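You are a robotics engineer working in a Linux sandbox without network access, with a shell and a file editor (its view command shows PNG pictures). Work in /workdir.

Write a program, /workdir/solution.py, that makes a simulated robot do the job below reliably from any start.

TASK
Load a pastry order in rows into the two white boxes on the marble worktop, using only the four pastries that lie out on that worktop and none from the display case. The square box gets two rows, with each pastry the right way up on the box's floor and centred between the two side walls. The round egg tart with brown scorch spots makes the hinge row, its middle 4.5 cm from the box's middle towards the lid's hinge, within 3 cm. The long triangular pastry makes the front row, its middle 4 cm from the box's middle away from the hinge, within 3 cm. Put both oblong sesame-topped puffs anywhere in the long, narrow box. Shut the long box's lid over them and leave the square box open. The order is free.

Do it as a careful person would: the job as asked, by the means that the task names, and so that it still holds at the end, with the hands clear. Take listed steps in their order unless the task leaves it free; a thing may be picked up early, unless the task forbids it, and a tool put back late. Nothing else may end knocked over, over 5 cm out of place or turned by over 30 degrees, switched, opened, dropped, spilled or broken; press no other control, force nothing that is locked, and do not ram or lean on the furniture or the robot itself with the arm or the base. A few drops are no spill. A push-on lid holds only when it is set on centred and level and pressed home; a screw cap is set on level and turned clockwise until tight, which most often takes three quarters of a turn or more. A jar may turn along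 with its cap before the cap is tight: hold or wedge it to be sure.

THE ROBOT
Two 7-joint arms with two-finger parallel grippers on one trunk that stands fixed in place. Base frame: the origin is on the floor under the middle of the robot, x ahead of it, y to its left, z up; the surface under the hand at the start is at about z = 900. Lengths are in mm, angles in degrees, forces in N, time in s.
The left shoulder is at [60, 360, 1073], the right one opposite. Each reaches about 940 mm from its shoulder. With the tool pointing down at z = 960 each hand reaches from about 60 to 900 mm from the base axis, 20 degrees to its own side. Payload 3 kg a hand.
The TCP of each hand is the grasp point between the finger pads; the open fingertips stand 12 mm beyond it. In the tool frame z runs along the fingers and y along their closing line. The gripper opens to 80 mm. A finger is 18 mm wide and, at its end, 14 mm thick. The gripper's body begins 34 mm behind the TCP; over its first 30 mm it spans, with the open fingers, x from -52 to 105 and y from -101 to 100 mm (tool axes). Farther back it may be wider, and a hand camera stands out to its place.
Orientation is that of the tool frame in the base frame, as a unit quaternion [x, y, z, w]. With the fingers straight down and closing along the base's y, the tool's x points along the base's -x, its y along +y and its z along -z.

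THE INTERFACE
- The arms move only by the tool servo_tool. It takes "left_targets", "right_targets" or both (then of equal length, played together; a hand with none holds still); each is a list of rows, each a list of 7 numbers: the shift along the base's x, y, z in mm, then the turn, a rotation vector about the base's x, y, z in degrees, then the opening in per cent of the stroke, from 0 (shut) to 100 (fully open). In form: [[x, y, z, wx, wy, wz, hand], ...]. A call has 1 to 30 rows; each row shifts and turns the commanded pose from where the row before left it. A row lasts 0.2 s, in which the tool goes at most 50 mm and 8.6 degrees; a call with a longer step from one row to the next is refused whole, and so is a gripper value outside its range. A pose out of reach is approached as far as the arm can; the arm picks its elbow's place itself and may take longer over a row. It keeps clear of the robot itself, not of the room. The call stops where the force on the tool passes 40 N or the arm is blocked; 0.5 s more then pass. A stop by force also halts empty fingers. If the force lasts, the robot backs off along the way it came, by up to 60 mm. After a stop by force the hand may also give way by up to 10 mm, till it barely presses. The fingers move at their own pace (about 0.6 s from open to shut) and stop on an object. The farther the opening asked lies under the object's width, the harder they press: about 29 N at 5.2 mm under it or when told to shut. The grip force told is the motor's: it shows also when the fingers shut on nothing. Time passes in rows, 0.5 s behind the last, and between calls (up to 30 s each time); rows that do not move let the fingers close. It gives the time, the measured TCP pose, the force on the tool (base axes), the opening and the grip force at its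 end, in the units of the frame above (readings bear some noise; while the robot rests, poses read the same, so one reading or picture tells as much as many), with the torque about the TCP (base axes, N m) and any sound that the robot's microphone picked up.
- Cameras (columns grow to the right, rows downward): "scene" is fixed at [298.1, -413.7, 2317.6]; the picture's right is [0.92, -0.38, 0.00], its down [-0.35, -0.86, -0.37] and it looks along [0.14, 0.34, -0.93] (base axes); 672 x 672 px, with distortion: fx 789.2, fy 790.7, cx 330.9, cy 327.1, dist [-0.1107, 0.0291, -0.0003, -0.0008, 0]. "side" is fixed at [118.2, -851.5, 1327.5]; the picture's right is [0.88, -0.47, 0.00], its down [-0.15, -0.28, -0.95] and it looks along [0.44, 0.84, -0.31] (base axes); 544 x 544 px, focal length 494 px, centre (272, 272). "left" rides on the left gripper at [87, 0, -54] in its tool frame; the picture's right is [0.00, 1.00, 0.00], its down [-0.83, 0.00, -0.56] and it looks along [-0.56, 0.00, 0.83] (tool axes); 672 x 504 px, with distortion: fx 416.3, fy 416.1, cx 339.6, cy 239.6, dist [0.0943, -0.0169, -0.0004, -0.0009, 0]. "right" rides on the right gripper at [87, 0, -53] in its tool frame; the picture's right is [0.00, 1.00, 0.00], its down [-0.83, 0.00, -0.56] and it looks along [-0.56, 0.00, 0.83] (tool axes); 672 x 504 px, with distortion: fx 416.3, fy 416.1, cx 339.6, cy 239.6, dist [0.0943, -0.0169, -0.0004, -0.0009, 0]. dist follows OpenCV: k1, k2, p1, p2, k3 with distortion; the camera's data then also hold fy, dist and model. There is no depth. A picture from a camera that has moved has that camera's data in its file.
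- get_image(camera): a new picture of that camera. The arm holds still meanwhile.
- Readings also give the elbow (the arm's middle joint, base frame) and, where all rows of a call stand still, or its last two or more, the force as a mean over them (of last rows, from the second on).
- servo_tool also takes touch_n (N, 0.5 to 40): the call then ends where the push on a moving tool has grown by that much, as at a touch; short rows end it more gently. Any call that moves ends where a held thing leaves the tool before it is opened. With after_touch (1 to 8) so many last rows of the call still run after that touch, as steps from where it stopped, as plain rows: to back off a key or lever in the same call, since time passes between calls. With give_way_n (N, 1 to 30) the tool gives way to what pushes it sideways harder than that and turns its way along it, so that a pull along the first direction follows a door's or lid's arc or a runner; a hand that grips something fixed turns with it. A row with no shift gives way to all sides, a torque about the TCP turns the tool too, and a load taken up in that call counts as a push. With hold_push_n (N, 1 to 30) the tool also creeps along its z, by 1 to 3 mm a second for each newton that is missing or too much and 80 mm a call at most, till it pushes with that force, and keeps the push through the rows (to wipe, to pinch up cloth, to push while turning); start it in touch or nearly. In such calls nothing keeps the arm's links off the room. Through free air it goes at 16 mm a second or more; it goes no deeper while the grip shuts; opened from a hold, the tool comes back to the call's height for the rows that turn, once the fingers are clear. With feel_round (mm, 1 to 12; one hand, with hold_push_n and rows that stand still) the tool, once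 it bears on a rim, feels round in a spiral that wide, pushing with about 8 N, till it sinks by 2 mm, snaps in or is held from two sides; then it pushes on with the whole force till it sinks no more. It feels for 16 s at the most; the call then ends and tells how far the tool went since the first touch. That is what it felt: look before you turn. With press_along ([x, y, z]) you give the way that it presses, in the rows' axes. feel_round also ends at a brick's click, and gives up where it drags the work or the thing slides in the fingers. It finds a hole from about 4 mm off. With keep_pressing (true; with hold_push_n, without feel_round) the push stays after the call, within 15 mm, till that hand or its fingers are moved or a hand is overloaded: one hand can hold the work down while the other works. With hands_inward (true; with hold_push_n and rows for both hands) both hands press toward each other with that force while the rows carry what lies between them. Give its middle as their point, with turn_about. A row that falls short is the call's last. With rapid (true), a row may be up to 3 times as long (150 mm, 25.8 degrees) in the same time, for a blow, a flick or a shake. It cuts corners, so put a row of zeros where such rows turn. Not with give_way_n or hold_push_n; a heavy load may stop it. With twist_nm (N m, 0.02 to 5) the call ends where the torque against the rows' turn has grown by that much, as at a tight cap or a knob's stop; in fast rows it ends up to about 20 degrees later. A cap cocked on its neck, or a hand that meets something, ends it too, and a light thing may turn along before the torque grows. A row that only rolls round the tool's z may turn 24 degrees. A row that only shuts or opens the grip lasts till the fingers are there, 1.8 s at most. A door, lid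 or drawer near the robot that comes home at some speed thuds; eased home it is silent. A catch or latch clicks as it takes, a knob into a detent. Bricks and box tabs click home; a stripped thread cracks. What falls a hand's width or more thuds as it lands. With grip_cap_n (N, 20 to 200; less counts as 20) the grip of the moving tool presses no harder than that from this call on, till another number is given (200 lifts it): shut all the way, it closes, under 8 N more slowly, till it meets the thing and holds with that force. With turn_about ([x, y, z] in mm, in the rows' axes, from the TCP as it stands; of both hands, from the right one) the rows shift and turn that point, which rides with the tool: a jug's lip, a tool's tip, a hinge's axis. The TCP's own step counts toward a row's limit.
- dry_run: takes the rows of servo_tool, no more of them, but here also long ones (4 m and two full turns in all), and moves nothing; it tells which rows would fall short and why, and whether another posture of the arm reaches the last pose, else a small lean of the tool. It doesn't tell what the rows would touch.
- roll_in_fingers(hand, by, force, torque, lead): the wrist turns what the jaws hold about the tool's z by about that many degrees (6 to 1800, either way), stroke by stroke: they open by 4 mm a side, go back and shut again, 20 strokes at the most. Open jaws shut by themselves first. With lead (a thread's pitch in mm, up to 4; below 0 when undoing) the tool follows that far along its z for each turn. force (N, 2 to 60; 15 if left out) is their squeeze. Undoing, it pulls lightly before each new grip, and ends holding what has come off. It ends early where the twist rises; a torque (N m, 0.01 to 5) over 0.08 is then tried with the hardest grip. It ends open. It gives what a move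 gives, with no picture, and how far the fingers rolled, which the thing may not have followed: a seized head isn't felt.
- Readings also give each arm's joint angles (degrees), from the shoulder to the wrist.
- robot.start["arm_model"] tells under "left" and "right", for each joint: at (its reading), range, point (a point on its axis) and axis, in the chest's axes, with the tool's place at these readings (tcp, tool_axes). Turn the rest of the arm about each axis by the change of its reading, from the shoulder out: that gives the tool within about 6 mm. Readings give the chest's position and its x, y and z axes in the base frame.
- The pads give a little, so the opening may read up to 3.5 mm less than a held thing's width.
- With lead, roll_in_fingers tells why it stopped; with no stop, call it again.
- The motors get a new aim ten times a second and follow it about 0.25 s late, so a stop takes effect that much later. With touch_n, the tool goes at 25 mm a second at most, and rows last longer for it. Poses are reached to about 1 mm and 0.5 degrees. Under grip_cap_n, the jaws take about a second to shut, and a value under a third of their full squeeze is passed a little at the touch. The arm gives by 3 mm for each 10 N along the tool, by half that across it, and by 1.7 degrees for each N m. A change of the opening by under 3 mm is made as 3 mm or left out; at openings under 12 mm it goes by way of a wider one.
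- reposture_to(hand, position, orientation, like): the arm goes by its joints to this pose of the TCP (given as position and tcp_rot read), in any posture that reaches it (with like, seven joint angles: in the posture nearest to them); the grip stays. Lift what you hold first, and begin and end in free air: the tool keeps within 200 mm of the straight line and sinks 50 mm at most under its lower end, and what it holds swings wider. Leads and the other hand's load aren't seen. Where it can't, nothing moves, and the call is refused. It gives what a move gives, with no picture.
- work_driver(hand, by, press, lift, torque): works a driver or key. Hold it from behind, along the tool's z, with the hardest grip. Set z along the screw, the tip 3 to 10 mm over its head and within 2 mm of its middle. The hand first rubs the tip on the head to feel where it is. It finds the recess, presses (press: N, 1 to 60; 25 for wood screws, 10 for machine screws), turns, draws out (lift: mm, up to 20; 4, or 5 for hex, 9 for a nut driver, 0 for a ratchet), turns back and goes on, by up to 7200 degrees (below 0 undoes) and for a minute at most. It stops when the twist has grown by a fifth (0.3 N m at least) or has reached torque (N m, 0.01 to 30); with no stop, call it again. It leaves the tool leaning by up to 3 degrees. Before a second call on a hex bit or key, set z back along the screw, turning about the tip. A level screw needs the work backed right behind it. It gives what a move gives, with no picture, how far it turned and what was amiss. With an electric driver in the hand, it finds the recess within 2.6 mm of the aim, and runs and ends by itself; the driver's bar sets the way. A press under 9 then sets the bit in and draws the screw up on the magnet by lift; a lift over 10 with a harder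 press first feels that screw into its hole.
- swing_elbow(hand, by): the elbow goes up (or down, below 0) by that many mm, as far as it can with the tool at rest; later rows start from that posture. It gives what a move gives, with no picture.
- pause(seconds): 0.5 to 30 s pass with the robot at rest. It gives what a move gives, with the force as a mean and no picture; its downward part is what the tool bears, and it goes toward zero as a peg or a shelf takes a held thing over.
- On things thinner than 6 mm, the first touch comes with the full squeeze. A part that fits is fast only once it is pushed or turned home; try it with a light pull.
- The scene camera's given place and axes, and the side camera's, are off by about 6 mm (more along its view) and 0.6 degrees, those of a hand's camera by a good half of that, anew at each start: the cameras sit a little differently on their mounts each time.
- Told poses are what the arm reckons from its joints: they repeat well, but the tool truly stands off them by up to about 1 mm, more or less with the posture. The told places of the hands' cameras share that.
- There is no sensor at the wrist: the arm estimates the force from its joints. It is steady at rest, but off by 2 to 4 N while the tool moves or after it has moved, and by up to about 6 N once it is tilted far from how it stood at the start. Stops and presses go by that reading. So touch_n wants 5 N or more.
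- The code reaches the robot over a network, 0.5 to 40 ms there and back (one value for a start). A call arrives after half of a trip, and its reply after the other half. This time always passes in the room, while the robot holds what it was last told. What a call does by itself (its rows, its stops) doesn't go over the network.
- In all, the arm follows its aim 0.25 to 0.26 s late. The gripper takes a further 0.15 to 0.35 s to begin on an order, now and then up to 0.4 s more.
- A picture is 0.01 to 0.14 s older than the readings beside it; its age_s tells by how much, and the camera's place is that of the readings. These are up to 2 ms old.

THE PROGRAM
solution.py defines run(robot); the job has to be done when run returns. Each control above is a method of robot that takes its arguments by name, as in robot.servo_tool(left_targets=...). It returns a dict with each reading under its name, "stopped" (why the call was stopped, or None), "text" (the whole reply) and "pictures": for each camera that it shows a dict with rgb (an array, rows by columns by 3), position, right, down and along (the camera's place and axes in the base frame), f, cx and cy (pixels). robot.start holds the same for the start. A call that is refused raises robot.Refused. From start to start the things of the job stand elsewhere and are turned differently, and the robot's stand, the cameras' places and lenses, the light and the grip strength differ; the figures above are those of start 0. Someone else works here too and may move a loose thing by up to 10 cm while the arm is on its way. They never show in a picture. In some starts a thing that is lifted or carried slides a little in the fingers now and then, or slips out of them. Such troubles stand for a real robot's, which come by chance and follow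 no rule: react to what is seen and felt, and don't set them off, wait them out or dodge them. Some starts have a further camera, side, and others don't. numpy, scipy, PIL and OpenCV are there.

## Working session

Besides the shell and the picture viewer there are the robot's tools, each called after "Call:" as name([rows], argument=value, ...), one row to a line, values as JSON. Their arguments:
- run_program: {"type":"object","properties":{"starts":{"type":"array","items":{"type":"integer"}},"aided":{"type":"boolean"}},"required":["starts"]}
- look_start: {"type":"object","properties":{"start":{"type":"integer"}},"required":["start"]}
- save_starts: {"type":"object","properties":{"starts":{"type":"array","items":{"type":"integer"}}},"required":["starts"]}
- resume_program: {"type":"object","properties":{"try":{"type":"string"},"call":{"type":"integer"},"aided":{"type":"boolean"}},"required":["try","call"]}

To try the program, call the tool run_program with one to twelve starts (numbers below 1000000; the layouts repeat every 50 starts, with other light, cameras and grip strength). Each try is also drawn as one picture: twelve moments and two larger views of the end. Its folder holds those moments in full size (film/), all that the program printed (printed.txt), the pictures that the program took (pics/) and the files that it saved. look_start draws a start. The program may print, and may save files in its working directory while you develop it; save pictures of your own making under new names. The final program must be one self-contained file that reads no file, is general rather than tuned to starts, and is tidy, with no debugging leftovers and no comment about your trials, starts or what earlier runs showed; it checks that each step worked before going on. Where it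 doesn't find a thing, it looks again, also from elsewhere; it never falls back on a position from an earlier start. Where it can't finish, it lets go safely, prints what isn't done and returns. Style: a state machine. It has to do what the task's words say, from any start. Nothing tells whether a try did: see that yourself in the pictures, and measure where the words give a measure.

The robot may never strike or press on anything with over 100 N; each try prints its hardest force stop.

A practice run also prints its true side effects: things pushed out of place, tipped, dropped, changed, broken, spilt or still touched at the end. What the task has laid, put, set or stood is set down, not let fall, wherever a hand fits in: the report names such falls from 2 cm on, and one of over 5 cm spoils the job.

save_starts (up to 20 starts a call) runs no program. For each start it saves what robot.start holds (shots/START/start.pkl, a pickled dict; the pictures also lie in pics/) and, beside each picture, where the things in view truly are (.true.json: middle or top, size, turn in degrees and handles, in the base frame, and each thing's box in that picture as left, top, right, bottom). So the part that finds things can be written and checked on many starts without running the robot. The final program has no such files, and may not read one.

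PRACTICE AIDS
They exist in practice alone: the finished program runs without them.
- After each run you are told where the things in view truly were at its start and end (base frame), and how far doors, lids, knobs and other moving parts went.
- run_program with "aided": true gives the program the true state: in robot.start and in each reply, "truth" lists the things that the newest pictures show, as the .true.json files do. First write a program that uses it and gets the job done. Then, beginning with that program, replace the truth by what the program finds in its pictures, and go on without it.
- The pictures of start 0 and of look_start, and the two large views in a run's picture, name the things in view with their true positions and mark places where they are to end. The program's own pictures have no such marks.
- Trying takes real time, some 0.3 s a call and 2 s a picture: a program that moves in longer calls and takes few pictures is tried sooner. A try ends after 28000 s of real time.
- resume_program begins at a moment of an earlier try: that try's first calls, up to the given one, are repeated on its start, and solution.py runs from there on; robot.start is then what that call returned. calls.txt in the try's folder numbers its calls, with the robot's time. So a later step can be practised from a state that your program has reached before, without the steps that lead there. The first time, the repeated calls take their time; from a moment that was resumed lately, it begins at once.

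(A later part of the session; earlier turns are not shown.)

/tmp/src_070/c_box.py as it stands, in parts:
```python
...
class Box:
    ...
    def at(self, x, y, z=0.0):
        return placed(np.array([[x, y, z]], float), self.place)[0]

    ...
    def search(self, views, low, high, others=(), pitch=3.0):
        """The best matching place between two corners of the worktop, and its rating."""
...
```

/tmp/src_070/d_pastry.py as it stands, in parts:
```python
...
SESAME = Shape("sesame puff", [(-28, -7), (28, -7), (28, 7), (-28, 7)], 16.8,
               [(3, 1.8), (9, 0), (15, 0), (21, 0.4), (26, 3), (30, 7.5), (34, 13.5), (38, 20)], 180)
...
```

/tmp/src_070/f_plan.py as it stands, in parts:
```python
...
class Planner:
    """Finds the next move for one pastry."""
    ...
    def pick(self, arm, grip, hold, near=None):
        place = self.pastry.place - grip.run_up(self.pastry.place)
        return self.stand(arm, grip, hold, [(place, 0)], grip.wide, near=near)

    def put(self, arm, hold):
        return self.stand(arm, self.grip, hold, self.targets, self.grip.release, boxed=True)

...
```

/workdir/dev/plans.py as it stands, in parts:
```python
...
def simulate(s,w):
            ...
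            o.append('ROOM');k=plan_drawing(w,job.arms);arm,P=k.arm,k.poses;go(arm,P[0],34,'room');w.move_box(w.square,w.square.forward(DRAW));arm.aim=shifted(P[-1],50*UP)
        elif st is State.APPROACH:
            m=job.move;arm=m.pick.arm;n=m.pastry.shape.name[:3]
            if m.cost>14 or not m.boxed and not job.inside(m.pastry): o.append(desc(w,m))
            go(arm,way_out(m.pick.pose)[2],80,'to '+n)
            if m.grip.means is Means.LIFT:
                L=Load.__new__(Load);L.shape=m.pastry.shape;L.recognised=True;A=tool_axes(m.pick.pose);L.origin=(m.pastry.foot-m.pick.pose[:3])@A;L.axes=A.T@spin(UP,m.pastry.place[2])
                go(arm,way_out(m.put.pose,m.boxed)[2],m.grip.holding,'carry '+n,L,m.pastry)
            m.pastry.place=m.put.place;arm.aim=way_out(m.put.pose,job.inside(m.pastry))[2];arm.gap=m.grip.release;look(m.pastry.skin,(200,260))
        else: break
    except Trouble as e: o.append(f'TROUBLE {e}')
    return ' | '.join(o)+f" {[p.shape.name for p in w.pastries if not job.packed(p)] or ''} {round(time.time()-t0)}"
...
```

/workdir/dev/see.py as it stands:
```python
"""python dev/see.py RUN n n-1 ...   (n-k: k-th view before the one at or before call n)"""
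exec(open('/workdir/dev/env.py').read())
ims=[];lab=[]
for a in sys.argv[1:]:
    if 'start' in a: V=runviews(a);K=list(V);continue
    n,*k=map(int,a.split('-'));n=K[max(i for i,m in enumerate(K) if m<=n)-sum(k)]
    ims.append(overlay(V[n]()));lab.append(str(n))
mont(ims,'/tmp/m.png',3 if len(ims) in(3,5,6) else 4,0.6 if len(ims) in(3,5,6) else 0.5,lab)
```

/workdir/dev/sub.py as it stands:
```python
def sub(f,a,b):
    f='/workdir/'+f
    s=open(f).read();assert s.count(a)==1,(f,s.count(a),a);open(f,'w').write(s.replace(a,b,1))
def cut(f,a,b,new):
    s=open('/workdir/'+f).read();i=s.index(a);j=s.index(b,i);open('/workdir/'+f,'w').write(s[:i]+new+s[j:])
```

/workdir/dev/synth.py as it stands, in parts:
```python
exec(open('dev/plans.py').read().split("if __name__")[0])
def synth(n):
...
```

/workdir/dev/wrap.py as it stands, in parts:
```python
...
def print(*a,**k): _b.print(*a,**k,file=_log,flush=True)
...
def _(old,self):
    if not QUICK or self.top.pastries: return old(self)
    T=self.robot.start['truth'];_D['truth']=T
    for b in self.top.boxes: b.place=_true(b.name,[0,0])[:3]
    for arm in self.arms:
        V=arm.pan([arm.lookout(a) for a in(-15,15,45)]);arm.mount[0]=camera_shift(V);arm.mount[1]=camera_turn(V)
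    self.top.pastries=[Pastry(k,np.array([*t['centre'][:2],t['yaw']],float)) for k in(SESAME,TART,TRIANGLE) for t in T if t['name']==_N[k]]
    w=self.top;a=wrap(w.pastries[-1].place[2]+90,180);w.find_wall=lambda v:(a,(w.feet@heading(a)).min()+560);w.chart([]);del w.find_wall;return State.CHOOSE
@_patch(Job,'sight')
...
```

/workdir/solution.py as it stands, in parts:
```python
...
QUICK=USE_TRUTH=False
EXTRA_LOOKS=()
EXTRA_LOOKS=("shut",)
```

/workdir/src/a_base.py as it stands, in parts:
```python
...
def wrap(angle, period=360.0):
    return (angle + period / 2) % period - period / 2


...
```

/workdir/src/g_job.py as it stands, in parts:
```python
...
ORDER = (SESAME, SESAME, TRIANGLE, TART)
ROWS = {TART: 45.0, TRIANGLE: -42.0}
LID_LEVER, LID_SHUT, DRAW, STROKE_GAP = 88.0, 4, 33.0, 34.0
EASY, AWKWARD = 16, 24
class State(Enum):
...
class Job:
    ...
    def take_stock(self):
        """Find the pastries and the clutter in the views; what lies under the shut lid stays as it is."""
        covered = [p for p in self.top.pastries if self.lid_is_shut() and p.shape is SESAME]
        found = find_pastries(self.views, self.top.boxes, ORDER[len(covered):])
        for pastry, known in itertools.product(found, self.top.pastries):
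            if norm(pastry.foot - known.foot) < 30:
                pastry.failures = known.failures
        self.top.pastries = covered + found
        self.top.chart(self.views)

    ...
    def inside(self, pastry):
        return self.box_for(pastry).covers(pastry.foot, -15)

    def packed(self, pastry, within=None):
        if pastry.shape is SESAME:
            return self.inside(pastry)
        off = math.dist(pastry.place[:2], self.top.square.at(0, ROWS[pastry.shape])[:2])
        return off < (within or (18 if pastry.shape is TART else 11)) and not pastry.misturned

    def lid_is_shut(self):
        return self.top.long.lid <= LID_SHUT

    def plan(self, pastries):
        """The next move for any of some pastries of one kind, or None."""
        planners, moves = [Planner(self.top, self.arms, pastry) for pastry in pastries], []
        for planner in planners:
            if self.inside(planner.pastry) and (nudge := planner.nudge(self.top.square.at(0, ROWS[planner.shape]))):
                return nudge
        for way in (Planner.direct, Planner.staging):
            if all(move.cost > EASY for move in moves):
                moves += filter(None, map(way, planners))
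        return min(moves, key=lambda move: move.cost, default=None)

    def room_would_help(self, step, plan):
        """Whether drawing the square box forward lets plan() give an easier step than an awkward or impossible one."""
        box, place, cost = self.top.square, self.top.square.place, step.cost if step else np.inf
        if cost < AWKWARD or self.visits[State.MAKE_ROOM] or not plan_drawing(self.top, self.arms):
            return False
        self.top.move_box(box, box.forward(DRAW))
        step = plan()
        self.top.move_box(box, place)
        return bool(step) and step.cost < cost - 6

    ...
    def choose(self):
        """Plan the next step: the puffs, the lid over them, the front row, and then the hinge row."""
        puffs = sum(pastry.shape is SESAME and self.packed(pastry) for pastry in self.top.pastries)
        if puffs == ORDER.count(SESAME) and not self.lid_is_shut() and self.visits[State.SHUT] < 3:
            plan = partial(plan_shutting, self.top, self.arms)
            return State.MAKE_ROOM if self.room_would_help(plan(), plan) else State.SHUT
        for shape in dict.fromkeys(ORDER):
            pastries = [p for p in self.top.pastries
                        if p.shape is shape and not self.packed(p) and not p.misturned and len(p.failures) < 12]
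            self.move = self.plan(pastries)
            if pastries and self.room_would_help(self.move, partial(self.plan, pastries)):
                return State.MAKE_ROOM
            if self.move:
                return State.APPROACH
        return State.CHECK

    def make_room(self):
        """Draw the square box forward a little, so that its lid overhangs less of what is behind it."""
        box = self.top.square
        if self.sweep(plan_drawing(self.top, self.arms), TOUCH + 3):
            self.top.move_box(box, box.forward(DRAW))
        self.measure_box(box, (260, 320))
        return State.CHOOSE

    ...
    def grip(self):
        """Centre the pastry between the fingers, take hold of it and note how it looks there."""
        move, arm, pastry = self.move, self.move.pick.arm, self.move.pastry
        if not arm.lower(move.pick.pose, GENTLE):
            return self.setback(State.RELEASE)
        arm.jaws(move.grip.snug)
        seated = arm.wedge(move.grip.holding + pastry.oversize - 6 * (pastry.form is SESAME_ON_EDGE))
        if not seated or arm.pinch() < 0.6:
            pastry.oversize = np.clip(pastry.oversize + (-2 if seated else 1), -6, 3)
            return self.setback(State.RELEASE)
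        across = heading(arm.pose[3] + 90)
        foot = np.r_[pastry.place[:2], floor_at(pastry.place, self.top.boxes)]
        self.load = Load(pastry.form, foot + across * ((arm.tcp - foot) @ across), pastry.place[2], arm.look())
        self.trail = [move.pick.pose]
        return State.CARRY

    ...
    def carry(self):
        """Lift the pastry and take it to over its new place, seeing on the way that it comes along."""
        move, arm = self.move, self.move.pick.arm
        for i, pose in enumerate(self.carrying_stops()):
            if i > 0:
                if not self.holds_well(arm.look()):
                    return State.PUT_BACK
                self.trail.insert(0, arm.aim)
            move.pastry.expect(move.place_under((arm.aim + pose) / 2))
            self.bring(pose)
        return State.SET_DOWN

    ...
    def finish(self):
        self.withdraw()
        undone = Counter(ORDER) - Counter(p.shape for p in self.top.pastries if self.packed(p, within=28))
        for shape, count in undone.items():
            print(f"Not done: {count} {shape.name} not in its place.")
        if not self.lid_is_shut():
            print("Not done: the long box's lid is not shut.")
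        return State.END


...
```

Call:
run_program(starts=[45,49,95,99,145,149], aided=true)

```text
start 45: the program ran to its end; ended at 736 s after 594 calls; force stops 0; side effects: none; picture: runs/074_start45/film.png
truly, at the start (base frame, mm): portuguese egg tart middle [687.0, 510.0, 915.0], turned 55.0 degrees; four-tart box top [606.0, 56.0, 901.0], turned -174.0 degrees; curry puff middle [497.0, 458.0, 918.0], turned -89.0 degrees; sesame pork puff middle [477.0, -183.0, 919.0], turned 117.0 degrees; long puff box top [659.0, -209.0, 901.0], turned 27.0 degrees; sesame pork puff middle [530.0, -376.0, 919.0], turned -147.0 degrees; long puff box lid middle [633.0, -158.0, 1008.0], turned to 98.0 degrees (shut 0.0, open 115.0); four-tart box lid middle [620.0, -74.0, 1038.0], turned to 115.0 degrees (shut 0.0, open 115.0); long puff box middle [659.0, -209.0, 926.0], turned 27.0 degrees; four-tart box middle [606.0, 56.0, 925.0], turned -174.0 degrees
truly, at the end (base frame, mm): portuguese egg tart middle [612.0, 12.0, 919.0], turned -62.0 degrees; four-tart box top [606.0, 56.0, 901.0], turned -174.0 degrees; curry puff middle [602.0, 96.0, 922.0], turned 7.0 degrees; sesame pork puff middle [692.0, -194.0, 923.0], turned 118.0 degrees; long puff box top [659.0, -209.0, 901.0], turned 27.0 degrees; sesame pork puff middle [627.0, -224.0, 923.0], turned -65.0 degrees; long puff box lid middle [662.0, -214.0, 952.0], turned to -0.0 degrees (shut 0.0, open 115.0)
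truly, parts that move: long puff box lid turns from 0 (shut) to 115 (open) degrees: 98 at the start, -0 to 98 on the way, -0 at the end; four-tart box lid turns from 0 (shut) to 115 (open) degrees: 115 at the start, 115 to 115 on the way, 115 at the end

start 49: the program ran to its end; ended at 595 s after 476 calls; force stops 0; side effects: none; picture: runs/074_start49/film.png
truly, at the start (base frame, mm): portuguese egg tart middle [649.0, 318.0, 915.0], turned 58.0 degrees; four-tart box top [684.0, 135.0, 901.0], turned 171.0 degrees; curry puff middle [483.0, 432.0, 918.0], turned -84.0 degrees; sesame pork puff middle [508.0, -42.0, 919.0], turned 6.0 degrees; long puff box top [736.0, -129.0, 901.0], turned 1.0 degrees; sesame pork puff middle [501.0, -144.0, 919.0], turned 39.0 degrees; long puff box lid middle [735.0, -71.0, 1008.0], turned to 98.0 degrees (shut 0.0, open 115.0); four-tart box lid middle [663.0, 6.0, 1038.0], turned to 115.0 degrees (shut 0.0, open 115.0); four-tart box middle [684.0, 135.0, 925.0], turned 171.0 degrees; long puff box middle [736.0, -129.0, 926.0], turned 1.0 degrees
truly, at the end (base frame, mm): portuguese egg tart middle [677.0, 90.0, 919.0], turned 9.0 degrees; four-tart box top [684.0, 135.0, 901.0], turned 171.0 degrees; curry puff middle [690.0, 175.0, 922.0], turned -9.0 degrees; sesame pork puff middle [771.0, -130.0, 923.0], turned 91.0 degrees; sesame pork puff middle [699.0, -130.0, 923.0], turned 90.0 degrees; long puff box lid middle [736.0, -135.0, 952.0], turned to -0.0 degrees (shut 0.0, open 115.0)
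truly, parts that move: long puff box lid turns from 0 (shut) to 115 (open) degrees: 98 at the start, -0 to 98 on the way, -0 at the end; four-tart box lid turns from 0 (shut) to 115 (open) degrees: 115 at the start, 115 to 115 on the way, 115 at the end

start 95: the program ran to its end; ended at 675 s after 549 calls; force stops 0; side effects: none; picture: runs/074_start95/film.png
truly, at the start (base frame, mm): portuguese egg tart middle [687.0, 510.0, 915.0], turned 55.0 degrees; four-tart box top [606.0, 56.0, 901.0], turned -174.0 degrees; curry puff middle [497.0, 458.0, 918.0], turned -89.0 degrees; sesame pork puff middle [477.0, -183.0, 919.0], turned 117.0 degrees; long puff box top [659.0, -209.0, 901.0], turned 27.0 degrees; sesame pork puff middle [530.0, -376.0, 919.0], turned -147.0 degrees; long puff box lid middle [633.0, -158.0, 1008.0], turned to 98.0 degrees (shut 0.0, open 115.0); four-tart box lid middle [620.0, -74.0, 1038.0], turned to 115.0 degrees (shut 0.0, open 115.0); long puff box middle [659.0, -209.0, 926.0], turned 27.0 degrees; four-tart box middle [606.0, 56.0, 925.0], turned -174.0 degrees; tongs middle [624.0, -556.0, 915.0], turned 1.0 degrees
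truly, at the end (base frame, mm): portuguese egg tart middle [610.0, 11.0, 919.0], turned 19.0 degrees; four-tart box top [606.0, 56.0, 901.0], turned -174.0 degrees; curry puff middle [603.0, 96.0, 922.0], turned 7.0 degrees; sesame pork puff middle [691.0, -190.0, 923.0], turned -63.0 degrees; long puff box top [659.0, -208.0, 901.0], turned 28.0 degrees; sesame pork puff middle [628.0, -223.0, 923.0], turned -64.0 degrees; long puff box lid middle [661.0, -213.0, 952.0], turned to 0.0 degrees (shut 0.0, open 115.0)
truly, parts that move: long puff box lid turns from 0 (shut) to 115 (open) degrees: 98 at the start, 0 to 98 on the way, 0 at the end; four-tart box lid turns from 0 (shut) to 115 (open) degrees: 115 at the start, 115 to 115 on the way, 115 at the end

start 99: the program ran to its end; ended at 597 s after 483 calls; force stops 0; side effects: none; picture: runs/074_start99/film.png
truly, at the start (base frame, mm): portuguese egg tart middle [649.0, 318.0, 915.0], turned 58.0 degrees; four-tart box top [684.0, 135.0, 901.0], turned 171.0 degrees; curry puff middle [483.0, 432.0, 918.0], turned -84.0 degrees; sesame pork puff middle [508.0, -42.0, 919.0], turned 6.0 degrees; long puff box top [736.0, -129.0, 901.0], turned 1.0 degrees; sesame pork puff middle [501.0, -144.0, 919.0], turned 39.0 degrees; long puff box lid middle [735.0, -71.0, 1008.0], turned to 98.0 degrees (shut 0.0, open 115.0); four-tart box lid middle [663.0, 6.0, 1038.0], turned to 115.0 degrees (shut 0.0, open 115.0); four-tart box middle [684.0, 135.0, 925.0], turned 171.0 degrees; long puff box middle [736.0, -129.0, 926.0], turned 1.0 degrees
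truly, at the end (base frame, mm): portuguese egg tart middle [676.0, 91.0, 919.0], turned 8.0 degrees; four-tart box top [684.0, 135.0, 901.0], turned 171.0 degrees; curry puff middle [692.0, 175.0, 922.0], turned -9.0 degrees; sesame pork puff middle [772.0, -130.0, 923.0], turned 91.0 degrees; sesame pork puff middle [699.0, -131.0, 923.0], turned 90.0 degrees; long puff box lid middle [736.0, -135.0, 952.0], turned to -0.0 degrees (shut 0.0, open 115.0)
truly, parts that move: long puff box lid turns from 0 (shut) to 115 (open) degrees: 98 at the start, -0 to 98 on the way, -0 at the end; four-tart box lid turns from 0 (shut) to 115 (open) degrees: 115 at the start, 115 to 115 on the way, 115 at the end

start 145: the program ran to its end; ended at 713 s after 573 calls; force stops 0; side effects: none; picture: runs/074_start145/film.png
truly, at the start (base frame, mm): portuguese egg tart middle [687.0, 510.0, 915.0], turned 55.0 degrees; four-tart box top [606.0, 56.0, 901.0], turned -174.0 degrees; curry puff middle [497.0, 458.0, 918.0], turned -89.0 degrees; sesame pork puff middle [477.0, -183.0, 919.0], turned 117.0 degrees; long puff box top [659.0, -209.0, 901.0], turned 27.0 degrees; sesame pork puff middle [530.0, -376.0, 919.0], turned -147.0 degrees; long puff box lid middle [633.0, -158.0, 1008.0], turned to 98.0 degrees (shut 0.0, open 115.0); four-tart box middle [606.0, 56.0, 925.0], turned -174.0 degrees; four-tart box lid middle [620.0, -74.0, 1038.0], turned to 115.0 degrees (shut 0.0, open 115.0); long puff box middle [659.0, -209.0, 926.0], turned 27.0 degrees
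truly, at the end (base frame, mm): portuguese egg tart middle [611.0, 12.0, 919.0], turned -63.0 degrees; four-tart box top [606.0, 56.0, 901.0], turned -174.0 degrees; curry puff middle [601.0, 96.0, 922.0], turned 6.0 degrees; sesame pork puff middle [694.0, -190.0, 923.0], turned -62.0 degrees; sesame pork puff middle [628.0, -224.0, 923.0], turned -66.0 degrees; long puff box lid middle [662.0, -214.0, 952.0], turned to -0.0 degrees (shut 0.0, open 115.0)
truly, parts that move: long puff box lid turns from 0 (shut) to 115 (open) degrees: 98 at the start, -0 to 98 on the way, -0 at the end; four-tart box lid turns from 0 (shut) to 115 (open) degrees: 115 at the start, 115 to 115 on the way, 115 at the end

start 149: the program ran to its end; ended at 596 s after 479 calls; force stops 0; side effects: curry puff was dropped, not set down; curry puff was let fall 8 cm into its place; picture: runs/074_start149/film.png
truly, at the start (base frame, mm): portuguese egg tart middle [649.0, 318.0, 915.0], turned 58.0 degrees; four-tart box top [684.0, 135.0, 901.0], turned 171.0 degrees; curry puff middle [483.0, 432.0, 918.0], turned -84.0 degrees; sesame pork puff middle [508.0, -42.0, 919.0], turned 6.0 degrees; long puff box top [736.0, -129.0, 901.0], turned 1.0 degrees; sesame pork puff middle [501.0, -144.0, 919.0], turned 39.0 degrees; long puff box lid middle [735.0, -71.0, 1008.0], turned to 98.0 degrees (shut 0.0, open 115.0); four-tart box lid middle [663.0, 6.0, 1038.0], turned to 115.0 degrees (shut 0.0, open 115.0); long puff box middle [736.0, -129.0, 926.0], turned 1.0 degrees; tongs middle [691.0, -471.0, 915.0], turned 6.0 degrees; four-tart box middle [684.0, 135.0, 925.0], turned 171.0 degrees
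truly, at the end (base frame, mm): portuguese egg tart middle [678.0, 91.0, 919.0], turned 18.0 degrees; four-tart box top [684.0, 135.0, 901.0], turned 171.0 degrees; curry puff middle [687.0, 172.0, 922.0], turned 172.0 degrees; sesame pork puff middle [772.0, -130.0, 923.0], turned 92.0 degrees; sesame pork puff middle [701.0, -131.0, 923.0], turned 90.0 degrees; long puff box lid middle [736.0, -135.0, 952.0], turned to -0.0 degrees (shut 0.0, open 115.0)
truly, parts that move: long puff box lid turns from 0 (shut) to 115 (open) degrees: 98 at the start, -0 to 98 on the way, -0 at the end; four-tart box lid turns from 0 (shut) to 115 (open) degrees: 115 at the start, 115 to 115 on the way, 115 at the end
```

```bash
cd /workdir; cat dev/lg; grep -n "^[A-Za-z#0-9]" runs/074_start149/out.txt | cut -c1-170 | tail -32; cat /tmp/synth_a.txt
```

```text
#!/bin/sh
# dev/lg RUN from to : log lines between call numbers
python3 - "$@" <<'P'
import sys,re
d,a,b=sys.argv[1],int(sys.argv[2]),int(sys.argv[3]);n=0
for l in open(f'/workdir/runs/{d}/out.txt'):
    m=re.search(r'(?:call |[#>~])(\d+)',l)
    if m: n=int(m[1])
    if a<=n<=b and not(len(sys.argv)>4 and l.startswith('    ')): print(re.sub(' +',' ',l.rstrip())[:170])
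P
75:SET_DOWN call 218 t=309
83:RELEASE call 224 t=316
86:LOCATE call 228 t=321
91:CHOOSE call 238 t=334
92:SHUT call 238 t=334
127:SEE_LID call 290 t=386
132:CHOOSE call 304 t=403
134:APPROACH call 304 t=403
139:CHOOSE call 318 t=422
141:APPROACH call 318 t=422
147:GRIP call 326 t=434
152:CARRY call 350 t=455
161:SET_DOWN call 362 t=470
163:PUT_BACK call 367 t=474
165:RELEASE call 371 t=478
166:LOCATE call 373 t=480
170:CHOOSE call 378 t=485
172:APPROACH call 378 t=485
178:SLIDE call 387 t=496
182:RELEASE call 390 t=500
185:LOCATE call 392 t=502
189:CHOOSE call 398 t=508
191:APPROACH call 398 t=508
197:GRIP call 405 t=518
203:CARRY call 429 t=539
214:SET_DOWN call 445 t=553
222:RELEASE call 451 t=560
225:LOCATE call 455 t=565
229:CHOOSE call 460 t=570
230:CHECK call 460 t=570
237:FINISH call 473 t=588
239:END calls 479 t 595.9 cpu 92.253889883 MB 282
0 (42) [carry ses n6 z1015 sup1] | [carry egg n6 z1019 sup1]  33
1 (23)  ['sesame puff', 'sesame puff'] 94
2 (41) [carry ses n5 z1100 sup1] | [carry ses n6 z1012 sup1]  55
3 (40) [carry ses n5 z1015 sup1] | [carry tri n5 z1006 sup1]  64
4 (36)   30
5 (33) [carry tri n6 z1006 sup1]  78
6 (22) [carry egg n6 z1010 sup1]  27
7 (47) [carry ses n6 z1015 sup1] | [carry ses n6 z1015 sup1]  25
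8 (35) ses r-13/5 c21(16,1) ['sesame puff'] 56
9 (21) ses DRAG170 l8 c39(13,25) | ses l-13 c14(4,6) | [carry ses n6 z1100 sup1]  140
10 (38) tri l25 c17(11,2)  52
11 (6) [carry ses n5 z1100 sup1] | ses LIFT70 r-5 c12  40
12 (30) [carry ses n5 z1015 sup1] | [carry ses n6 z1015 sup1]  25
13 (44) ses r-9 c16(8,6) | [carry ses n7 z1100 sup1] | [carry tri n6 z1006 sup1] | [carry egg n5 z1013 sup1]  29
14 (7) [carry egg n5 z1016 sup1] ['sesame puff', 'sesame puff'] 66
15 (46) ses PUSH25 r-18 c13 | [carry ses n6 z1015 sup1] | tri l25 c17(11,2)  62
16 (26) [carry ses n6 z1015 sup1] | [carry ses n6 z1015 sup1]  26
17 (37) [carry ses n5 z1100 sup1] | tri DRAG25 l-25 c17(25,30)  52
18 (44)  ['sesame puff'] 174
```

```bash
cd /workdir && dev/lg 074_start149 326 398; dev/lg 074_start149 238 304 | cut -c1-150 | grep -v "truth" | head -30; cat see.py
```

```text
 >326 l [560, 457, 944, 96, -5, 0] off 0.9 0.5 el 1 F [ 1.3 0.9 -1.9] gap 80.0 sq 0.1
GRIP call 326 t=434
 >327 l [560, 457, 914, 96, -5, 0] off 0.5 0.5 el 2 F [ 0.4 -0.1 -0.9] gap 80.0 sq 0.0
 >330 l [560, 457, 941, 96, -5, 0] off 0.4 0.5 el 1 F [ 0.5 0.6 -3. ] gap 75.1 sq 0.0
 sink #345 True 913.3 66.4 2.3 peak 9.3
 pinch 2.56 gap 66.4
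CARRY call 350 t=455
 >351 l [560, 457, 930, 96, -5, 0] off 0.4 0.5 el 2 F [ 0.6 0. -2.6] gap 66.4 sq 3.5
 track #352 True 0.96 z 934 tilt 0 err [-3.2 -1.6 -3.3] z 935 tilt 0
 >353 l [560, 454, 984, 96, -5, 0] off 0.5 0.7 el 1 F [ 0.5 -0.3 -1.7] gap 66.4 sq 2.6
 track #354 True 0.85 z 989 tilt 0 err [-2.8 -2.1 -3.5] z 989 tilt 0
 ~357 l [627, 304, 995, 45, -5, 0] n 2 top 995 off 1.1 0.2 5s gap 66.4 sq 2.5
 track #358 True 0.65 z 999 tilt 2 err [-3.7 1.3 -2.6] z 998 tilt 3
 STOP stopped (left hand): the held thing left the tool; the commanded pose is now the measured
 ~362 l [693, 154, 1006, -6, -5, 0] n 2 top 1006 off 0.2 0.2 6s gap 65.0 sq 0.0
SET_DOWN call 362 t=470
 pinch 0.02 gap 65.0
PUT_BACK call 367 t=474
 pinch 0.04 gap 65.0
RELEASE call 371 t=478
LOCATE call 373 t=480
 ~375 l [675, 170, 1031, 0, 5, 0] n 1 top 1031 off 0.3 0.3 2s gap 77.1 sq 0.1
 in_place #378 True 0.48 [-0.4 -1. 0.2] err [-0.3 -1.5 -0.1] z 901 tilt 0
 sight #378 tri True 0.76 [688.9 157. 172.5] err [-1.1 0. -0.5] z 922 tilt 0
CHOOSE call 378 t=485
 move triangular pastry PUSH left (0, 0) cost 3.5 0.0 [688.9 157. 172.5] -> [690.3 175. 170.9] cpu 0
APPROACH call 378 t=485
 ~381 l [683, 112, 996, -98, 0, 0] n 2 top 1013 off 0.3 0.2 5s gap 80.0 sq 0.1
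 sight #384 tri True 0.41 [689. 157.4 172.1] err [-1. 0.4 -0.9] z 922 tilt 0
 >385 l [683, 113, 956, -98, 0, 0] off 0.5 0.2 el 4 F [ 0.3 1.1 -1.3] gap 34.2 sq 0.2
 sight #386 tri True 0.19 [689. 157.3 171.6] err [-1. 0.3 -1.4] z 922 tilt 0
 >387 l [682, 113, 956, -98, 0, 0] off 0.6 0.2 el 4 F [ 0.3 1. -1.7] gap 34.2 sq 0.0
SLIDE call 387 t=496
 >388 l [682, 113, 926, -98, 0, 0] off 0.4 0.2 el 4 F [ 1.3 1.9 -1.8] gap 34.2 sq 0.1
 >389 l [684, 136, 926, -99, 0, 0] off 0.4 0.2 el 4 F [-0.3 1. -1.5] gap 34.2 sq 0.1
 >390 l [683, 131, 926, -99, 0, 0] off 0.5 0.2 el 5 F [ 0.7 2.1 -1.6] gap 34.2 sq 0.1
RELEASE call 390 t=500
 >391 l [683, 131, 956, -99, 0, 0] off 0.2 0.2 el 5 F [-0.7 1.6 -2.4] gap 34.2 sq 0.0
 >392 l [683, 131, 1011, -99, 0, 0] off 0.8 0.2 el 5 F [-0.9 0.3 -2.5] gap 34.2 sq 0.1
LOCATE call 392 t=502
 ~395 l [693, 165, 1029, -90, 25, 0] n 2 top 1029 off 0.4 0.3 3s gap 34.2 sq 0.1
 in_place #398 True 0.35 [ 0.4 -0.2 0.1] err [ 0.1 -1.7 0. ] z 901 tilt 0
 sight #398 tri True 0.73 [686.3 173.5 171.6] err [-0.7 1.5 -0.4] z 922 tilt 0
CHOOSE call 398 t=508
 move egg tart boxed left (-9, 0) cost 0.1 3.1 [648.5 317.6 2.9] -> [677.1 88.8 261. ] cpu 3
APPROACH call 398 t=508
 in_place #238 True 0.51 [-1.1 0.5 -0.4] err [-1.4 0.5 -0.4] z 901 tilt 0
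 sight #238 ses True 0.76 [ 771.6 -127.4 91.5] err [-0.4 2.6 -0.5] z 923 tilt 0
CHOOSE call 238 t=334
SHUT call 238 t=334
 ~240 r [746, -158, 1064, -60, 25, 0] n 1 top 1064 off 0.2 0.2 4s gap 79.5 sq 0.0
 ~245 r [706, -206, 1100, 45, 15, 0] n 3 top 1100 off 0.8 0.2 6s gap 79.5 sq 0.1
 ~248 r [781, -166, 1116, 150, 5, 0] n 2 top 1116 off 0.4 0.1 5s gap 79.5 sq 0.1
 ~252 r [722, -161, 1064, 60, 5, 0] n 2 top 1090 off 0.5 0.4 5s gap 79.5 sq 0.1
 box #253 long box 0.47 [ 736.1 -128.9 0.6] lid 98 changed [ 1.4 -0.4 0.1] err [ 0.1 0.1 -0.4] z 901 tilt 0 [98.0]
 open #253 98
 ~257 r [670, -200, 1100, 23, 15, 0] n 1 top 1100 off 0.6 0.3 3s gap 33.9 sq 0.0
 ~261 r [670, -110, 1100, -52, 35, 0] n 3 top 1100 off 0.5 0.3 5s gap 33.9 sq 0.1
 ~265 r [710, -57, 1090, -89, 45, 0] n 3 top 1095 off 0.6 0.3 4s gap 33.9 sq 0.0
 >266 r [710, -43, 1056, -89, 45, 0] off 0.4 0.5 el 1 F [-0.3 -1.4 -0.7] gap 33.9 sq 0.1
 >268 r [710, -57, 1052, -89, 45, 0] off 0.8 0.5 el 1 F [-0.5 1.6 -1.3] gap 33.9 sq 0.0
 >270 r [710, -72, 1053, -89, 45, 0] off 0.9 0.5 el 0 F [ 1.1 0.8 -0.3] gap 33.9 sq 0.1
 >272 r [711, -87, 1052, -89, 45, 0] off 0.7 0.5 el 1 F [ 1. -0.3 -1.7] gap 33.9 sq 0.0
 >274 r [711, -102, 1048, -89, 45, 0] off 1.1 0.5 el 1 F [ 0.1 0.5 -0.7] gap 33.9 sq 0.0
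 >276 r [711, -115, 1041, -89, 45, 0] off 1.1 0.5 el 2 F [ 0.7 0.4 -0.3] gap 33.9 sq 0.1
 >278 r [711, -128, 1033, -89, 45, 0] off 0.9 0.5 el 2 F [0.6 0.8 0.4] gap 33.9 sq 0.0
 >280 r [711, -138, 1022, -89, 45, 0] off 1.2 0.5 el 2 F [1.6 0.1 0.8] gap 33.9 sq 0.0
 >282 r [711, -147, 1010, -89, 45, 0] off 0.7 0.5 el 2 F [-0.4 -0.1 0.1] gap 33.9 sq 0.1
 >284 r [711, -154, 996, -89, 45, 0] off 1.0 0.5 el 2 F [ 0.8 -0.6 0.6] gap 33.9 sq 0.1
 >286 r [711, -158, 982, -89, 45, 0] off 1.0 0.5 el 2 F [-0.3 0.7 0.2] gap 33.9 sq 0.2
 >288 r [711, -159, 967, -89, 45, 0] off 1.7 0.5 el 2 F [0.6 0.6 2.2] gap 34.2 sq 0.1
 >290 r [712, -170, 992, -89, 45, 0] off 1.4 0.5 el 3 F [-0.6 0.3 -1.6] gap 33.9 sq 0.1
SEE_LID call 290 t=386
 ~292 r [736, -161, 1064, -90, 25, 0] n 1 top 1064 off 0.3 0.3 3s gap 33.9 sq 0.1
 ~299 r [689, -166, 1116, 30, 5, 0] n 3 top 1116 off 0.6 0.2 6s gap 79.8 sq 0.2
 ~303 r [783, -166, 1116, 150, 5, 0] n 2 top 1116 off 0.4 0.1 6s gap 79.8 sq 0.1cat: see.py: No such file or directory
```

```bash
cd /workdir && python - <<'EOF'
import glob,re
n=0
for f in sorted(glob.glob('runs/0[3-7]*/out.txt')):
    L=open(f).read().split('\n')
    if not any(l.startswith('MEASURE') for l in L): continue
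    n+=1;what=''
    for i,l in enumerate(L):
        m=re.match(r'\s+move (\w+)',l)
        if m: what=m[1]
        if l.startswith('PUT_BACK'):
            pin=[x for x in L[i-2:i+3] if 'pinch' in x]
            last=[x for x in L[:i] if re.match(r'\s+[~>]\d',x)][-1]
            tr=[x for x in L[:i] if 'track #' in x][-1:]
            si=[x for x in L[i:] if 'sight #' in x][:1]
            print(f[5:-8],what[:3],re.search(r'\[.*?\]',last)[0],last.split('sq')[-1],'|',re.sub(r'\s+',' ',re.sub(r'err \[.*?\]','',tr[0]))[7:] if tr else '','|',si[0].split(']')[-1] if si else '')
print(n)
EOF
```

```text
031_start2 ses [756, 83, 1005, -122, -13, 0]  1.8 | #387 False 0.10 z 1003 tilt 6 z 990 tilt 56 |  z 919 tilt 0
032_start2 ses [481, 176, 989, -37, -13, 0]  0.1 | #377 False 0.04 z 988 tilt 0 z 919 tilt 0 |  z 919 tilt 0
032_start2 ses [467, 178, 988, -15, -18, 0]  0.1 | #424 False 0.00 z 987 tilt 1 z 918 tilt 170 |  z 918 tilt 170
033_start2 ses [481, 227, 936, 4, -13, 0]  1.2 | #124 False 0.13 z 934 tilt 0 z 929 tilt 147 |  z 918 tilt 170 UPTURNED
034_start11 ses [497, -364, 1006, 54, -18, 0]  2.4 | #198 False 0.41 z 1005 tilt 1 z 1005 tilt 1 |  z 919 tilt 0 
034_start12 tri [579, 343, 984, -91, -5, 0]  0.1 | #332 False 0.11 z 988 tilt 0 z 919 tilt 167 |  z 919 tilt 167 UPTURNED
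034_start12 egg [604, 271, 1005, -103, -18, 0]  1.8 | #458 True 0.34 z 990 tilt 13 z 999 tilt 0 |  z 915 tilt 0 
034_start6 ses [529, 29, 1100, 70, -13, 0]  1.4 | #148 False 0.42 z 1100 tilt 1 z 1099 tilt 0 |  z 919 tilt 0 
034_start6 ses [534, 60, 1100, 142, -18, 0]  1.5 | #289 False 0.13 z 1100 tilt 1 z 1100 tilt 0 |  z 919 tilt 0 
034_start6 ses [555, 5, 1100, 96, -13, 0]  1.7 | #362 False 0.29 z 1099 tilt 1 z 1099 tilt 0 |  z 919 tilt 0 
034_start6 ses [552, 58, 989, 102, -13, 5]  1.9 | #425 False 0.44 z 987 tilt 1 z 987 tilt 0 |  z 919 tilt 0 
034_start6 ses [556, 5, 1100, 100, -13, 0]  1.4 | #482 False 0.18 z 1100 tilt 1 z 1099 tilt 0 |  z 919 tilt 0 
034_start6 ses [554, -14, 1067, 87, -9, 0]  1.9 | #551 False 0.40 z 1066 tilt 1 z 1067 tilt 0 |  z 919 tilt 0 
034_start6 ses [552, 60, 1005, 88, -13, 0]  1.4 | #616 False 0.34 z 1005 tilt 2 z 1004 tilt 0 |  z 919 tilt 0 
034_start6 ses [574, 66, 989, 90, -13, 5]  1.7 | #679 False 0.43 z 987 tilt 0 z 987 tilt 0 |  z 919 tilt 0 
034_start7 tri [650, 117, 1006, -113, 0, 0]  2.9 | #323 True 0.72 z 1010 tilt 0 z 1010 tilt 0 |  z 918 tilt 0 
040_start26 tri [453, 358, 983, 84, -13, 0]  2.0 | #345 False 0.14 z 985 tilt 10 z 976 tilt 55 |  z 918 tilt 0 
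040_start26 tri [453, 363, 984, 83, -9, 0]  0.1 | #390 True 0.55 z 932 tilt 10 z 932 tilt 11 |  z 918 tilt 0 
040_start26 tri [455, 360, 982, 262, 16, 0]  1.8 | #444 False 0.05 z 985 tilt 8 z 976 tilt 55 |  z 918 tilt 0 
040_start26 tri [455, 365, 983, 81, -13, 0]  2.4 | #493 False 0.08 z 985 tilt 10 z 976 tilt 55 |  z 918 tilt 0 
040_start26 tri [455, 363, 982, 261, 16, 0]  1.8 | #541 False 0.00 z 985 tilt 9 z 976 tilt 55 |  z 918 tilt 0 
040_start26 tri [456, 368, 983, 80, -13, 0]  1.9 | #590 False 0.05 z 985 tilt 10 z 976 tilt 55 |  z 918 tilt 0 
046_start4 ses [585, -160, 957, -94, -18, 5]  1.7 | #147 False 0.84 z 955 tilt 1 z 955 tilt 2 |  z 919 tilt 0 
049_start12 ses [570, 5, 1000, 118, -13, 0]  0.1 | #133 True 0.91 z 988 tilt 0 z 989 tilt 0 |  z 918 tilt 170 UPTURNED
049_start2 ses [550, -125, 989, -52, -13, 0]  0.0 | #144 True 0.96 z 935 tilt 1 z 935 tilt 0 |  z 137 tilt 173 
049_start2 ses [745, 29, 1015, -146, -13, 0]  1.3 | #570 True 0.08 z 1017 tilt 5 z 995 tilt 82 |  z 919 tilt 0 
050_start59 ses [672, 92, 936, 42, -13, 5]  1.6 | #199 True 0.10 z 925 tilt 0 z 932 tilt 15 |  z 919 tilt 0 
051_start54 tri [644, 262, 1006, -90, 0, 0]  3.3 | #430 True 0.90 z 1011 tilt 1 z 1011 tilt 0 |  z 918 tilt 0 
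055_start2 ses [536, 29, 1100, -93, -13, 0]  0.0 | #391 True 0.82 z 1005 tilt 1 z 1004 tilt 0 |  z 918 tilt 170 
059_start109 ses [673, 92, 936, 42, -13, 5]  1.4 | #218 True 0.15 z 926 tilt 0 z 933 tilt 12 |  z 919 tilt 0 
061_start121 tri [425, 447, 984, -84, -5, 0]  0.0 | #363 True 0.94 z 934 tilt 0 z 935 tilt 0 |  z 918 tilt 0 
061_start121 tri [598, 369, 1005, -32, 0, 0]  0.1 | #424 True 0.82 z 1007 tilt 0 z 1007 tilt 2 |  z 919 tilt 167 UPTURNED
068_start161 ses [460, -306, 997, 79, -13, 0]  0.2 | #135 True 0.93 z 988 tilt 0 z 988 tilt 0 |  z 922 tilt 99 ONEDGE
068_start166 ses [480, -108, 989, -81, -13, 0]  0.1 | #294 True 0.87 z 988 tilt 0 z 988 tilt 0 |  z 918 tilt 170 UPTURNED
074_start149 tri [693, 154, 1006, -6, -5, 0]  0.0 | #358 True 0.65 z 999 tilt 2 z 998 tilt 3 |  z 922 tilt 0 
150
```

```bash
cd /workdir && sed -n 355,366p runs/074_start149/calls.txt | cut -c1-220; ls runs/074_start149 runs/074_start149/film; cat runs/074_start149/printed.txt | head
```

```text
355 461.1 s reposture_to
356 462.2 s reposture_to
357 463.3 s pause
358 463.3 s get_image
359 465.5 s reposture_to
360 467.0 s reposture_to
361 468.5 s reposture_to
362 469.6 s pause
363 469.6 s get_image
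364 470.6 s pause
365 471.6 s pause
366 472.6 s pause
runs/074_start149:
calls.txt
film
film.png
out.txt
pics
printed.txt
solution.py
views.pkl

runs/074_start149/film:
00_0s.png
01_23s.png
02_40s.png
03_76s.png
04_129s.png
05_183s.png
06_215s.png
07_269s.png
08_334s.png
09_413s.png
10_484s.png
11_596s.png
```

```bash
cd /workdir && sed -n '/^class Pastry/,/^class [A-OQ-Z]/p' src/d_pastry.py | head -60; sed -n 80,140p dev/wrap.py | cut -c1-260; cat /tmp/synth_a.txt | tail -n +20 | sed 's/\[carry[^]]*\]//g'
```

```text
class Pastry:
    """A pastry of some shape; its form is that shape as it lies, which a fall may change."""

    def __init__(self, shape, place):
        self.shape = self.form = shape
        self.forms = [shape, shape.upturned] + [SESAME_ON_EDGE] * (shape is SESAME)
        self.failures, self.oversize = [], 0
        self.expect(place)

    def expect(self, place):
        self.place, self.weight = place, np.zeros((2, 2))

    def see(self, place, weight):
        """Take in a sighting; earlier ones still count if they agree with it."""
        shift = (place - self.place)[:2]
        self.weight = weight + 0.7 * self.weight * (norm(shift) < 8)
        turn = 0 if self.shape is TART else wrap(place[2] - self.place[2], self.shape.symmetry)
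        self.place = self.place + np.r_[np.linalg.solve(self.weight, weight @ shift), turn]

    @property
    def misturned(self):
        """Whether it lies on its top although it has to be packed the right way up."""
        return self.form is not self.shape and self.shape is not SESAME

    @property
    def foot(self):
        return np.r_[self.place[:2], TABLE]

    @property
    def skin(self):
        return placed(self.form.skin, self.place)


def find_pastries(views, boxes, wanted):
    """The wanted pastries that the views agree on; views agree only on what lies on the worktop."""
    sightings = [(shape, *s.fit(shape), s.weight) for view in views for s in silhouettes(view, boxes)
                 for shape in dict.fromkeys(wanted)]
    sightings = sorted((s for s in sightings if s[2] > 0.3), key=lambda s: s[2])
    rated = []
    for shape, place, rating, _ in sightings:
        same = [(p, r, w) for s, p, r, w in sightings if s is shape and math.dist(p[:2], place[:2]) < 15]
        if rating > (0.5 if len(same) > 1 else 0.7):
            pastry = Pastry(shape, place)
            for other, _, weight in same:
                pastry.see(other, weight)
            rated.append((rating + sum(r ** 3 for _, r, _ in same), pastry))
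    found, wanted = [], list(wanted)
    for _, pastry in sorted(rated, key=lambda r: -r[0]):
        if pastry.shape in wanted and all(norm((p.skin - pastry.foot)[:, :2]).min() > 15
                                          and norm(p.foot - pastry.foot) > 35 for p in found):
            wanted.remove(pastry.shape)
            found.append(pastry)
    return found


    b=box.place.copy();r=old(self,box,view,*a);print(f"  in_place #{_D['n']}",r,f"{_D['climb']:.2f}",_D['best']-b,_err(box.name,box.place));return r
@_patch(Box,'raised_lid')
def _(old,self,*a):
    r=old(self,*a);print(f"  open #{_D['n']}",r);return r
@_patch(Box,'lowered_lid')
def _(old,self,views):
    r=old(self,views);print(f"  lid #{_D['n']}",r,[t['now'] for t in _D['truth'] or [] if t['name']==_N[self.name]+' lid'],_err(self.name,self.place));return r
@_patch(Arm,'wedge')
def _(old,self,z):
    _D['fz']=[];r=old(self,z);print(f"    sink #{_D['n']}",r,self.tcp[2],self.gap,self.squeeze,'peak',round(max(_D['fz'])-_D['fz'][0],1));return r
@_patch(Arm,'step_down')
def _(old,self,s):
    f=_D.setdefault('fz',[]);f+=[self.support]*(not f);old(self,s);f.append(self.support)
@_patch(Arm,'pinch')
def _(old,self):
    r=old(self);print(f"  pinch {r:.2f} gap",self.gap);return r
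def _state(name):
    @_patch(Job,name)
    def _(old,self):
        _D['state']=name;t0=_t.process_time();print(name.upper(),f"call {_D['n']} t={_D['t']:.0f}")
        try: r=old(self)
        except Trouble: raise
        except Exception: print(_tb.format_exc());raise
        if name=='choose' and r is State.APPROACH:
            m=self.move;print('  move',m.pastry.shape.name,'boxed' if m.boxed else m.grip.means.name,m.pick.arm.hand,m.pick.hold,f'cost {m.pick.cost:.1f} {m.put.cost:.1f}',m.pastry.place,'->',m.put.place,f'cpu {_t.process_time()-t0:.0f}')
        if name in('survey','measure'): print('  found',[(p.shape.name[:3],p.place.round().tolist()) for p in self.top.pastries],[b.place for b in self.top.boxes],len(self.top.clutter),[(a.mount[0],np.degrees(a.mount[1])) for a in self.arms],f'cpu {_t.process_
        return r
for _s in State:
    if hasattr(Job,_s.name.lower()): _state(_s.name.lower())
class _Count:
    def __init__(s,r): s._r=r;s.start=r.start;s.Refused=r.Refused;_D['n']=0
    def __getattr__(s,n):
        def f(**k):
            _D['n']+=1
            try: return getattr(s._r,n)(**k)
            except s.Refused: _D['n']-=REFUSED_UNCOUNTED;raise
        return f
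REFUSED_UNCOUNTED=0
_run=run
def run(robot):
    try: _run(_Count(robot))
    except Exception: print(_tb.format_exc());_b.print('EXCEPTION')
    finally:
        print('END calls',_D['n'],'t',_D['t'],'cpu',_t.process_time(),'MB',__import__('resource').getrusage(0).ru_maxrss//1000);_pk.dump(_D['views'],open('views.pkl','wb'))
```

```bash
cd /workdir && export OMP_NUM_THREADS=1 OPENBLAS_NUM_THREADS=1; python - <<'EOF'
import sys;sys.path.insert(0,'dev')
from sub import sub,cut
f='src/g_job.py'
sub('src/d_pastry.py',"self.failures, self.oversize = [], 0","self.failures, self.oversize, self.set_down = [], 0, False")
sub(f,"                pastry.failures = known.failures\n","                pastry.failures, pastry.set_down = known.failures, known.set_down\n")
sub(f,'''    def lid_is_shut(self):
        return self.top.long.lid <= LID_SHUT
''','''    def pending(self, pastry):
        """Whether to go on with a pastry; one that got into its box by falling is still to be set down properly."""
        return not (self.packed(pastry) and pastry.set_down) and not pastry.misturned and len(pastry.failures) < 12

    def lid_is_shut(self):
        return self.top.long.lid <= LID_SHUT

    def lid_is_due(self):
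        puffs = sum(pastry.shape is SESAME and self.packed(pastry) for pastry in self.top.pastries)
        return puffs == ORDER.count(SESAME) and not self.lid_is_shut() and self.visits[State.SHUT] < 3
''')
cut(f,'        planners, moves = [Planner','    def room_would_help','''        planners, moves, nudge = [Planner(self.top, self.arms, pastry) for pastry in pastries], [], None
        for planner, pastry in zip(planners, pastries):
            if self.inside(pastry) and not self.packed(pastry):
                nudge = planner.nudge(self.top.square.at(0, ROWS[pastry.shape]))
                if nudge and pastry.set_down:
                    return nudge
        for way in (Planner.direct, Planner.staging):
            if all(move.cost > EASY for move in moves):
                moves += filter(None, map(way, planners))
        return min(moves, key=lambda move: move.cost, default=nudge)

''')
cut(f,'''        puffs = sum(pastry.shape is SESAME and self.packed(pastry) for pastry in self.top.pastries)
        if puffs''','    def make_room','''        for shape in dict.fromkeys(ORDER):
            pastries = [p for p in self.top.pastries if p.shape is shape and self.pending(p)]
            self.move = self.plan(pastries)
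            if pastries and self.room_would_help(self.move, partial(self.plan, pastries)):
                return State.MAKE_ROOM
            if self.move:
                return State.APPROACH
            if self.lid_is_due():
                plan = partial(plan_shutting, self.top, self.arms)
                return State.MAKE_ROOM if self.room_would_help(plan(), plan) else State.SHUT
        return State.CHECK

''')
sub(f,'''        self.trail = [move.pick.pose]
''','''        self.trail, pastry.set_down = [move.pick.pose], False
''')
sub(f,'''                return State.PUT_BACK
        return State.RELEASE
''','''                return State.PUT_BACK
        move.pastry.set_down = True
        return State.RELEASE
''')
sub(f,"for p in self.top.pastries if self.packed(p, within=28))","for p in self.top.pastries if p.set_down and self.packed(p, within=28))")
sub(f,"{shape.name} not in its place.","{shape.name} not set down in its place.")
sub('dev/plans.py',"m.pastry.place=m.put.place;","m.pastry.place=m.put.place;m.pastry.set_down=True;")
sub('dev/wrap.py',"    w=self.top;a=wrap(w.pastries[-1]","""    for p in self.top.pastries: p.set_down=p.shape not in FALLEN
    self.top.long.lid=max([t['now'] for t in T if t['name']=='long puff box lid'] or [0])
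    w=self.top;a=wrap(w.pastries[-1]""")
sub('dev/mk','EXTRA_LOOKS=()','EXTRA_LOOKS=FALLEN=()')
EOF
sed -i 's/w=self.top;a=wrap(w.pastries\[-1\].place\[2\]+90,180);/w=self.top;a=0 if self.inside(w.pastries[-1]) else wrap(w.pastries[-1].place[2]+90,180);/' dev/wrap.py
sed -i "s/    for b in self.top.boxes: b.place=_true(b.name,\[0,0\])\[:3\]/    for b in self.top.boxes: b.place=np.array(LONG,float) if _true(b.name,[0,0]) is None else _true(b.name,[0,0])[:3]/" dev/wrap.py
dev/mk 'QUICK=True;FALLEN=(TRIANGLE,);LONG=(736,-129,1)'
```

```text
undefined {'trouble', 'col', 'tocsr'} unused set() long []
built
```

Call:
resume_program(try="074_start149", call=378, aided=true)

```text
start 149: the program ran to its end; ended at 1099 s after 509 calls; force stops 0; side effects: none; picture: runs/075_start149/film.png
truly, at the start (base frame, mm): portuguese egg tart middle [649.0, 318.0, 915.0], turned 58.0 degrees; four-tart box top [684.0, 135.0, 901.0], turned 171.0 degrees; curry puff middle [483.0, 432.0, 918.0], turned -84.0 degrees; sesame pork puff middle [508.0, -42.0, 919.0], turned 6.0 degrees; long puff box top [736.0, -129.0, 901.0], turned 1.0 degrees; sesame pork puff middle [501.0, -144.0, 919.0], turned 39.0 degrees; long puff box lid middle [735.0, -71.0, 1008.0], turned to 98.0 degrees (shut 0.0, open 115.0); four-tart box lid middle [663.0, 6.0, 1038.0], turned to 115.0 degrees (shut 0.0, open 115.0); long puff box middle [736.0, -129.0, 926.0], turned 1.0 degrees; tongs middle [691.0, -471.0, 915.0], turned 6.0 degrees; four-tart box middle [684.0, 135.0, 925.0], turned 171.0 degrees
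truly, at the end (base frame, mm): portuguese egg tart middle [676.0, 99.0, 919.0], turned 26.0 degrees; four-tart box top [682.0, 145.0, 901.0], turned 172.0 degrees; curry puff middle [681.0, 183.0, 921.0], turned 171.0 degrees; sesame pork puff middle [772.0, -130.0, 923.0], turned 92.0 degrees; sesame pork puff middle [701.0, -131.0, 923.0], turned 90.0 degrees; long puff box lid middle [736.0, -135.0, 952.0], turned to -0.0 degrees (shut 0.0, open 115.0)
truly, parts that move: long puff box lid turns from 0 (shut) to 115 (open) degrees: 98 at the start, -0 to 98 on the way, -0 at the end; four-tart box lid turns from 0 (shut) to 115 (open) degrees: 115 at the start, 114.6 to 115 on the way, 114.8 at the end
```

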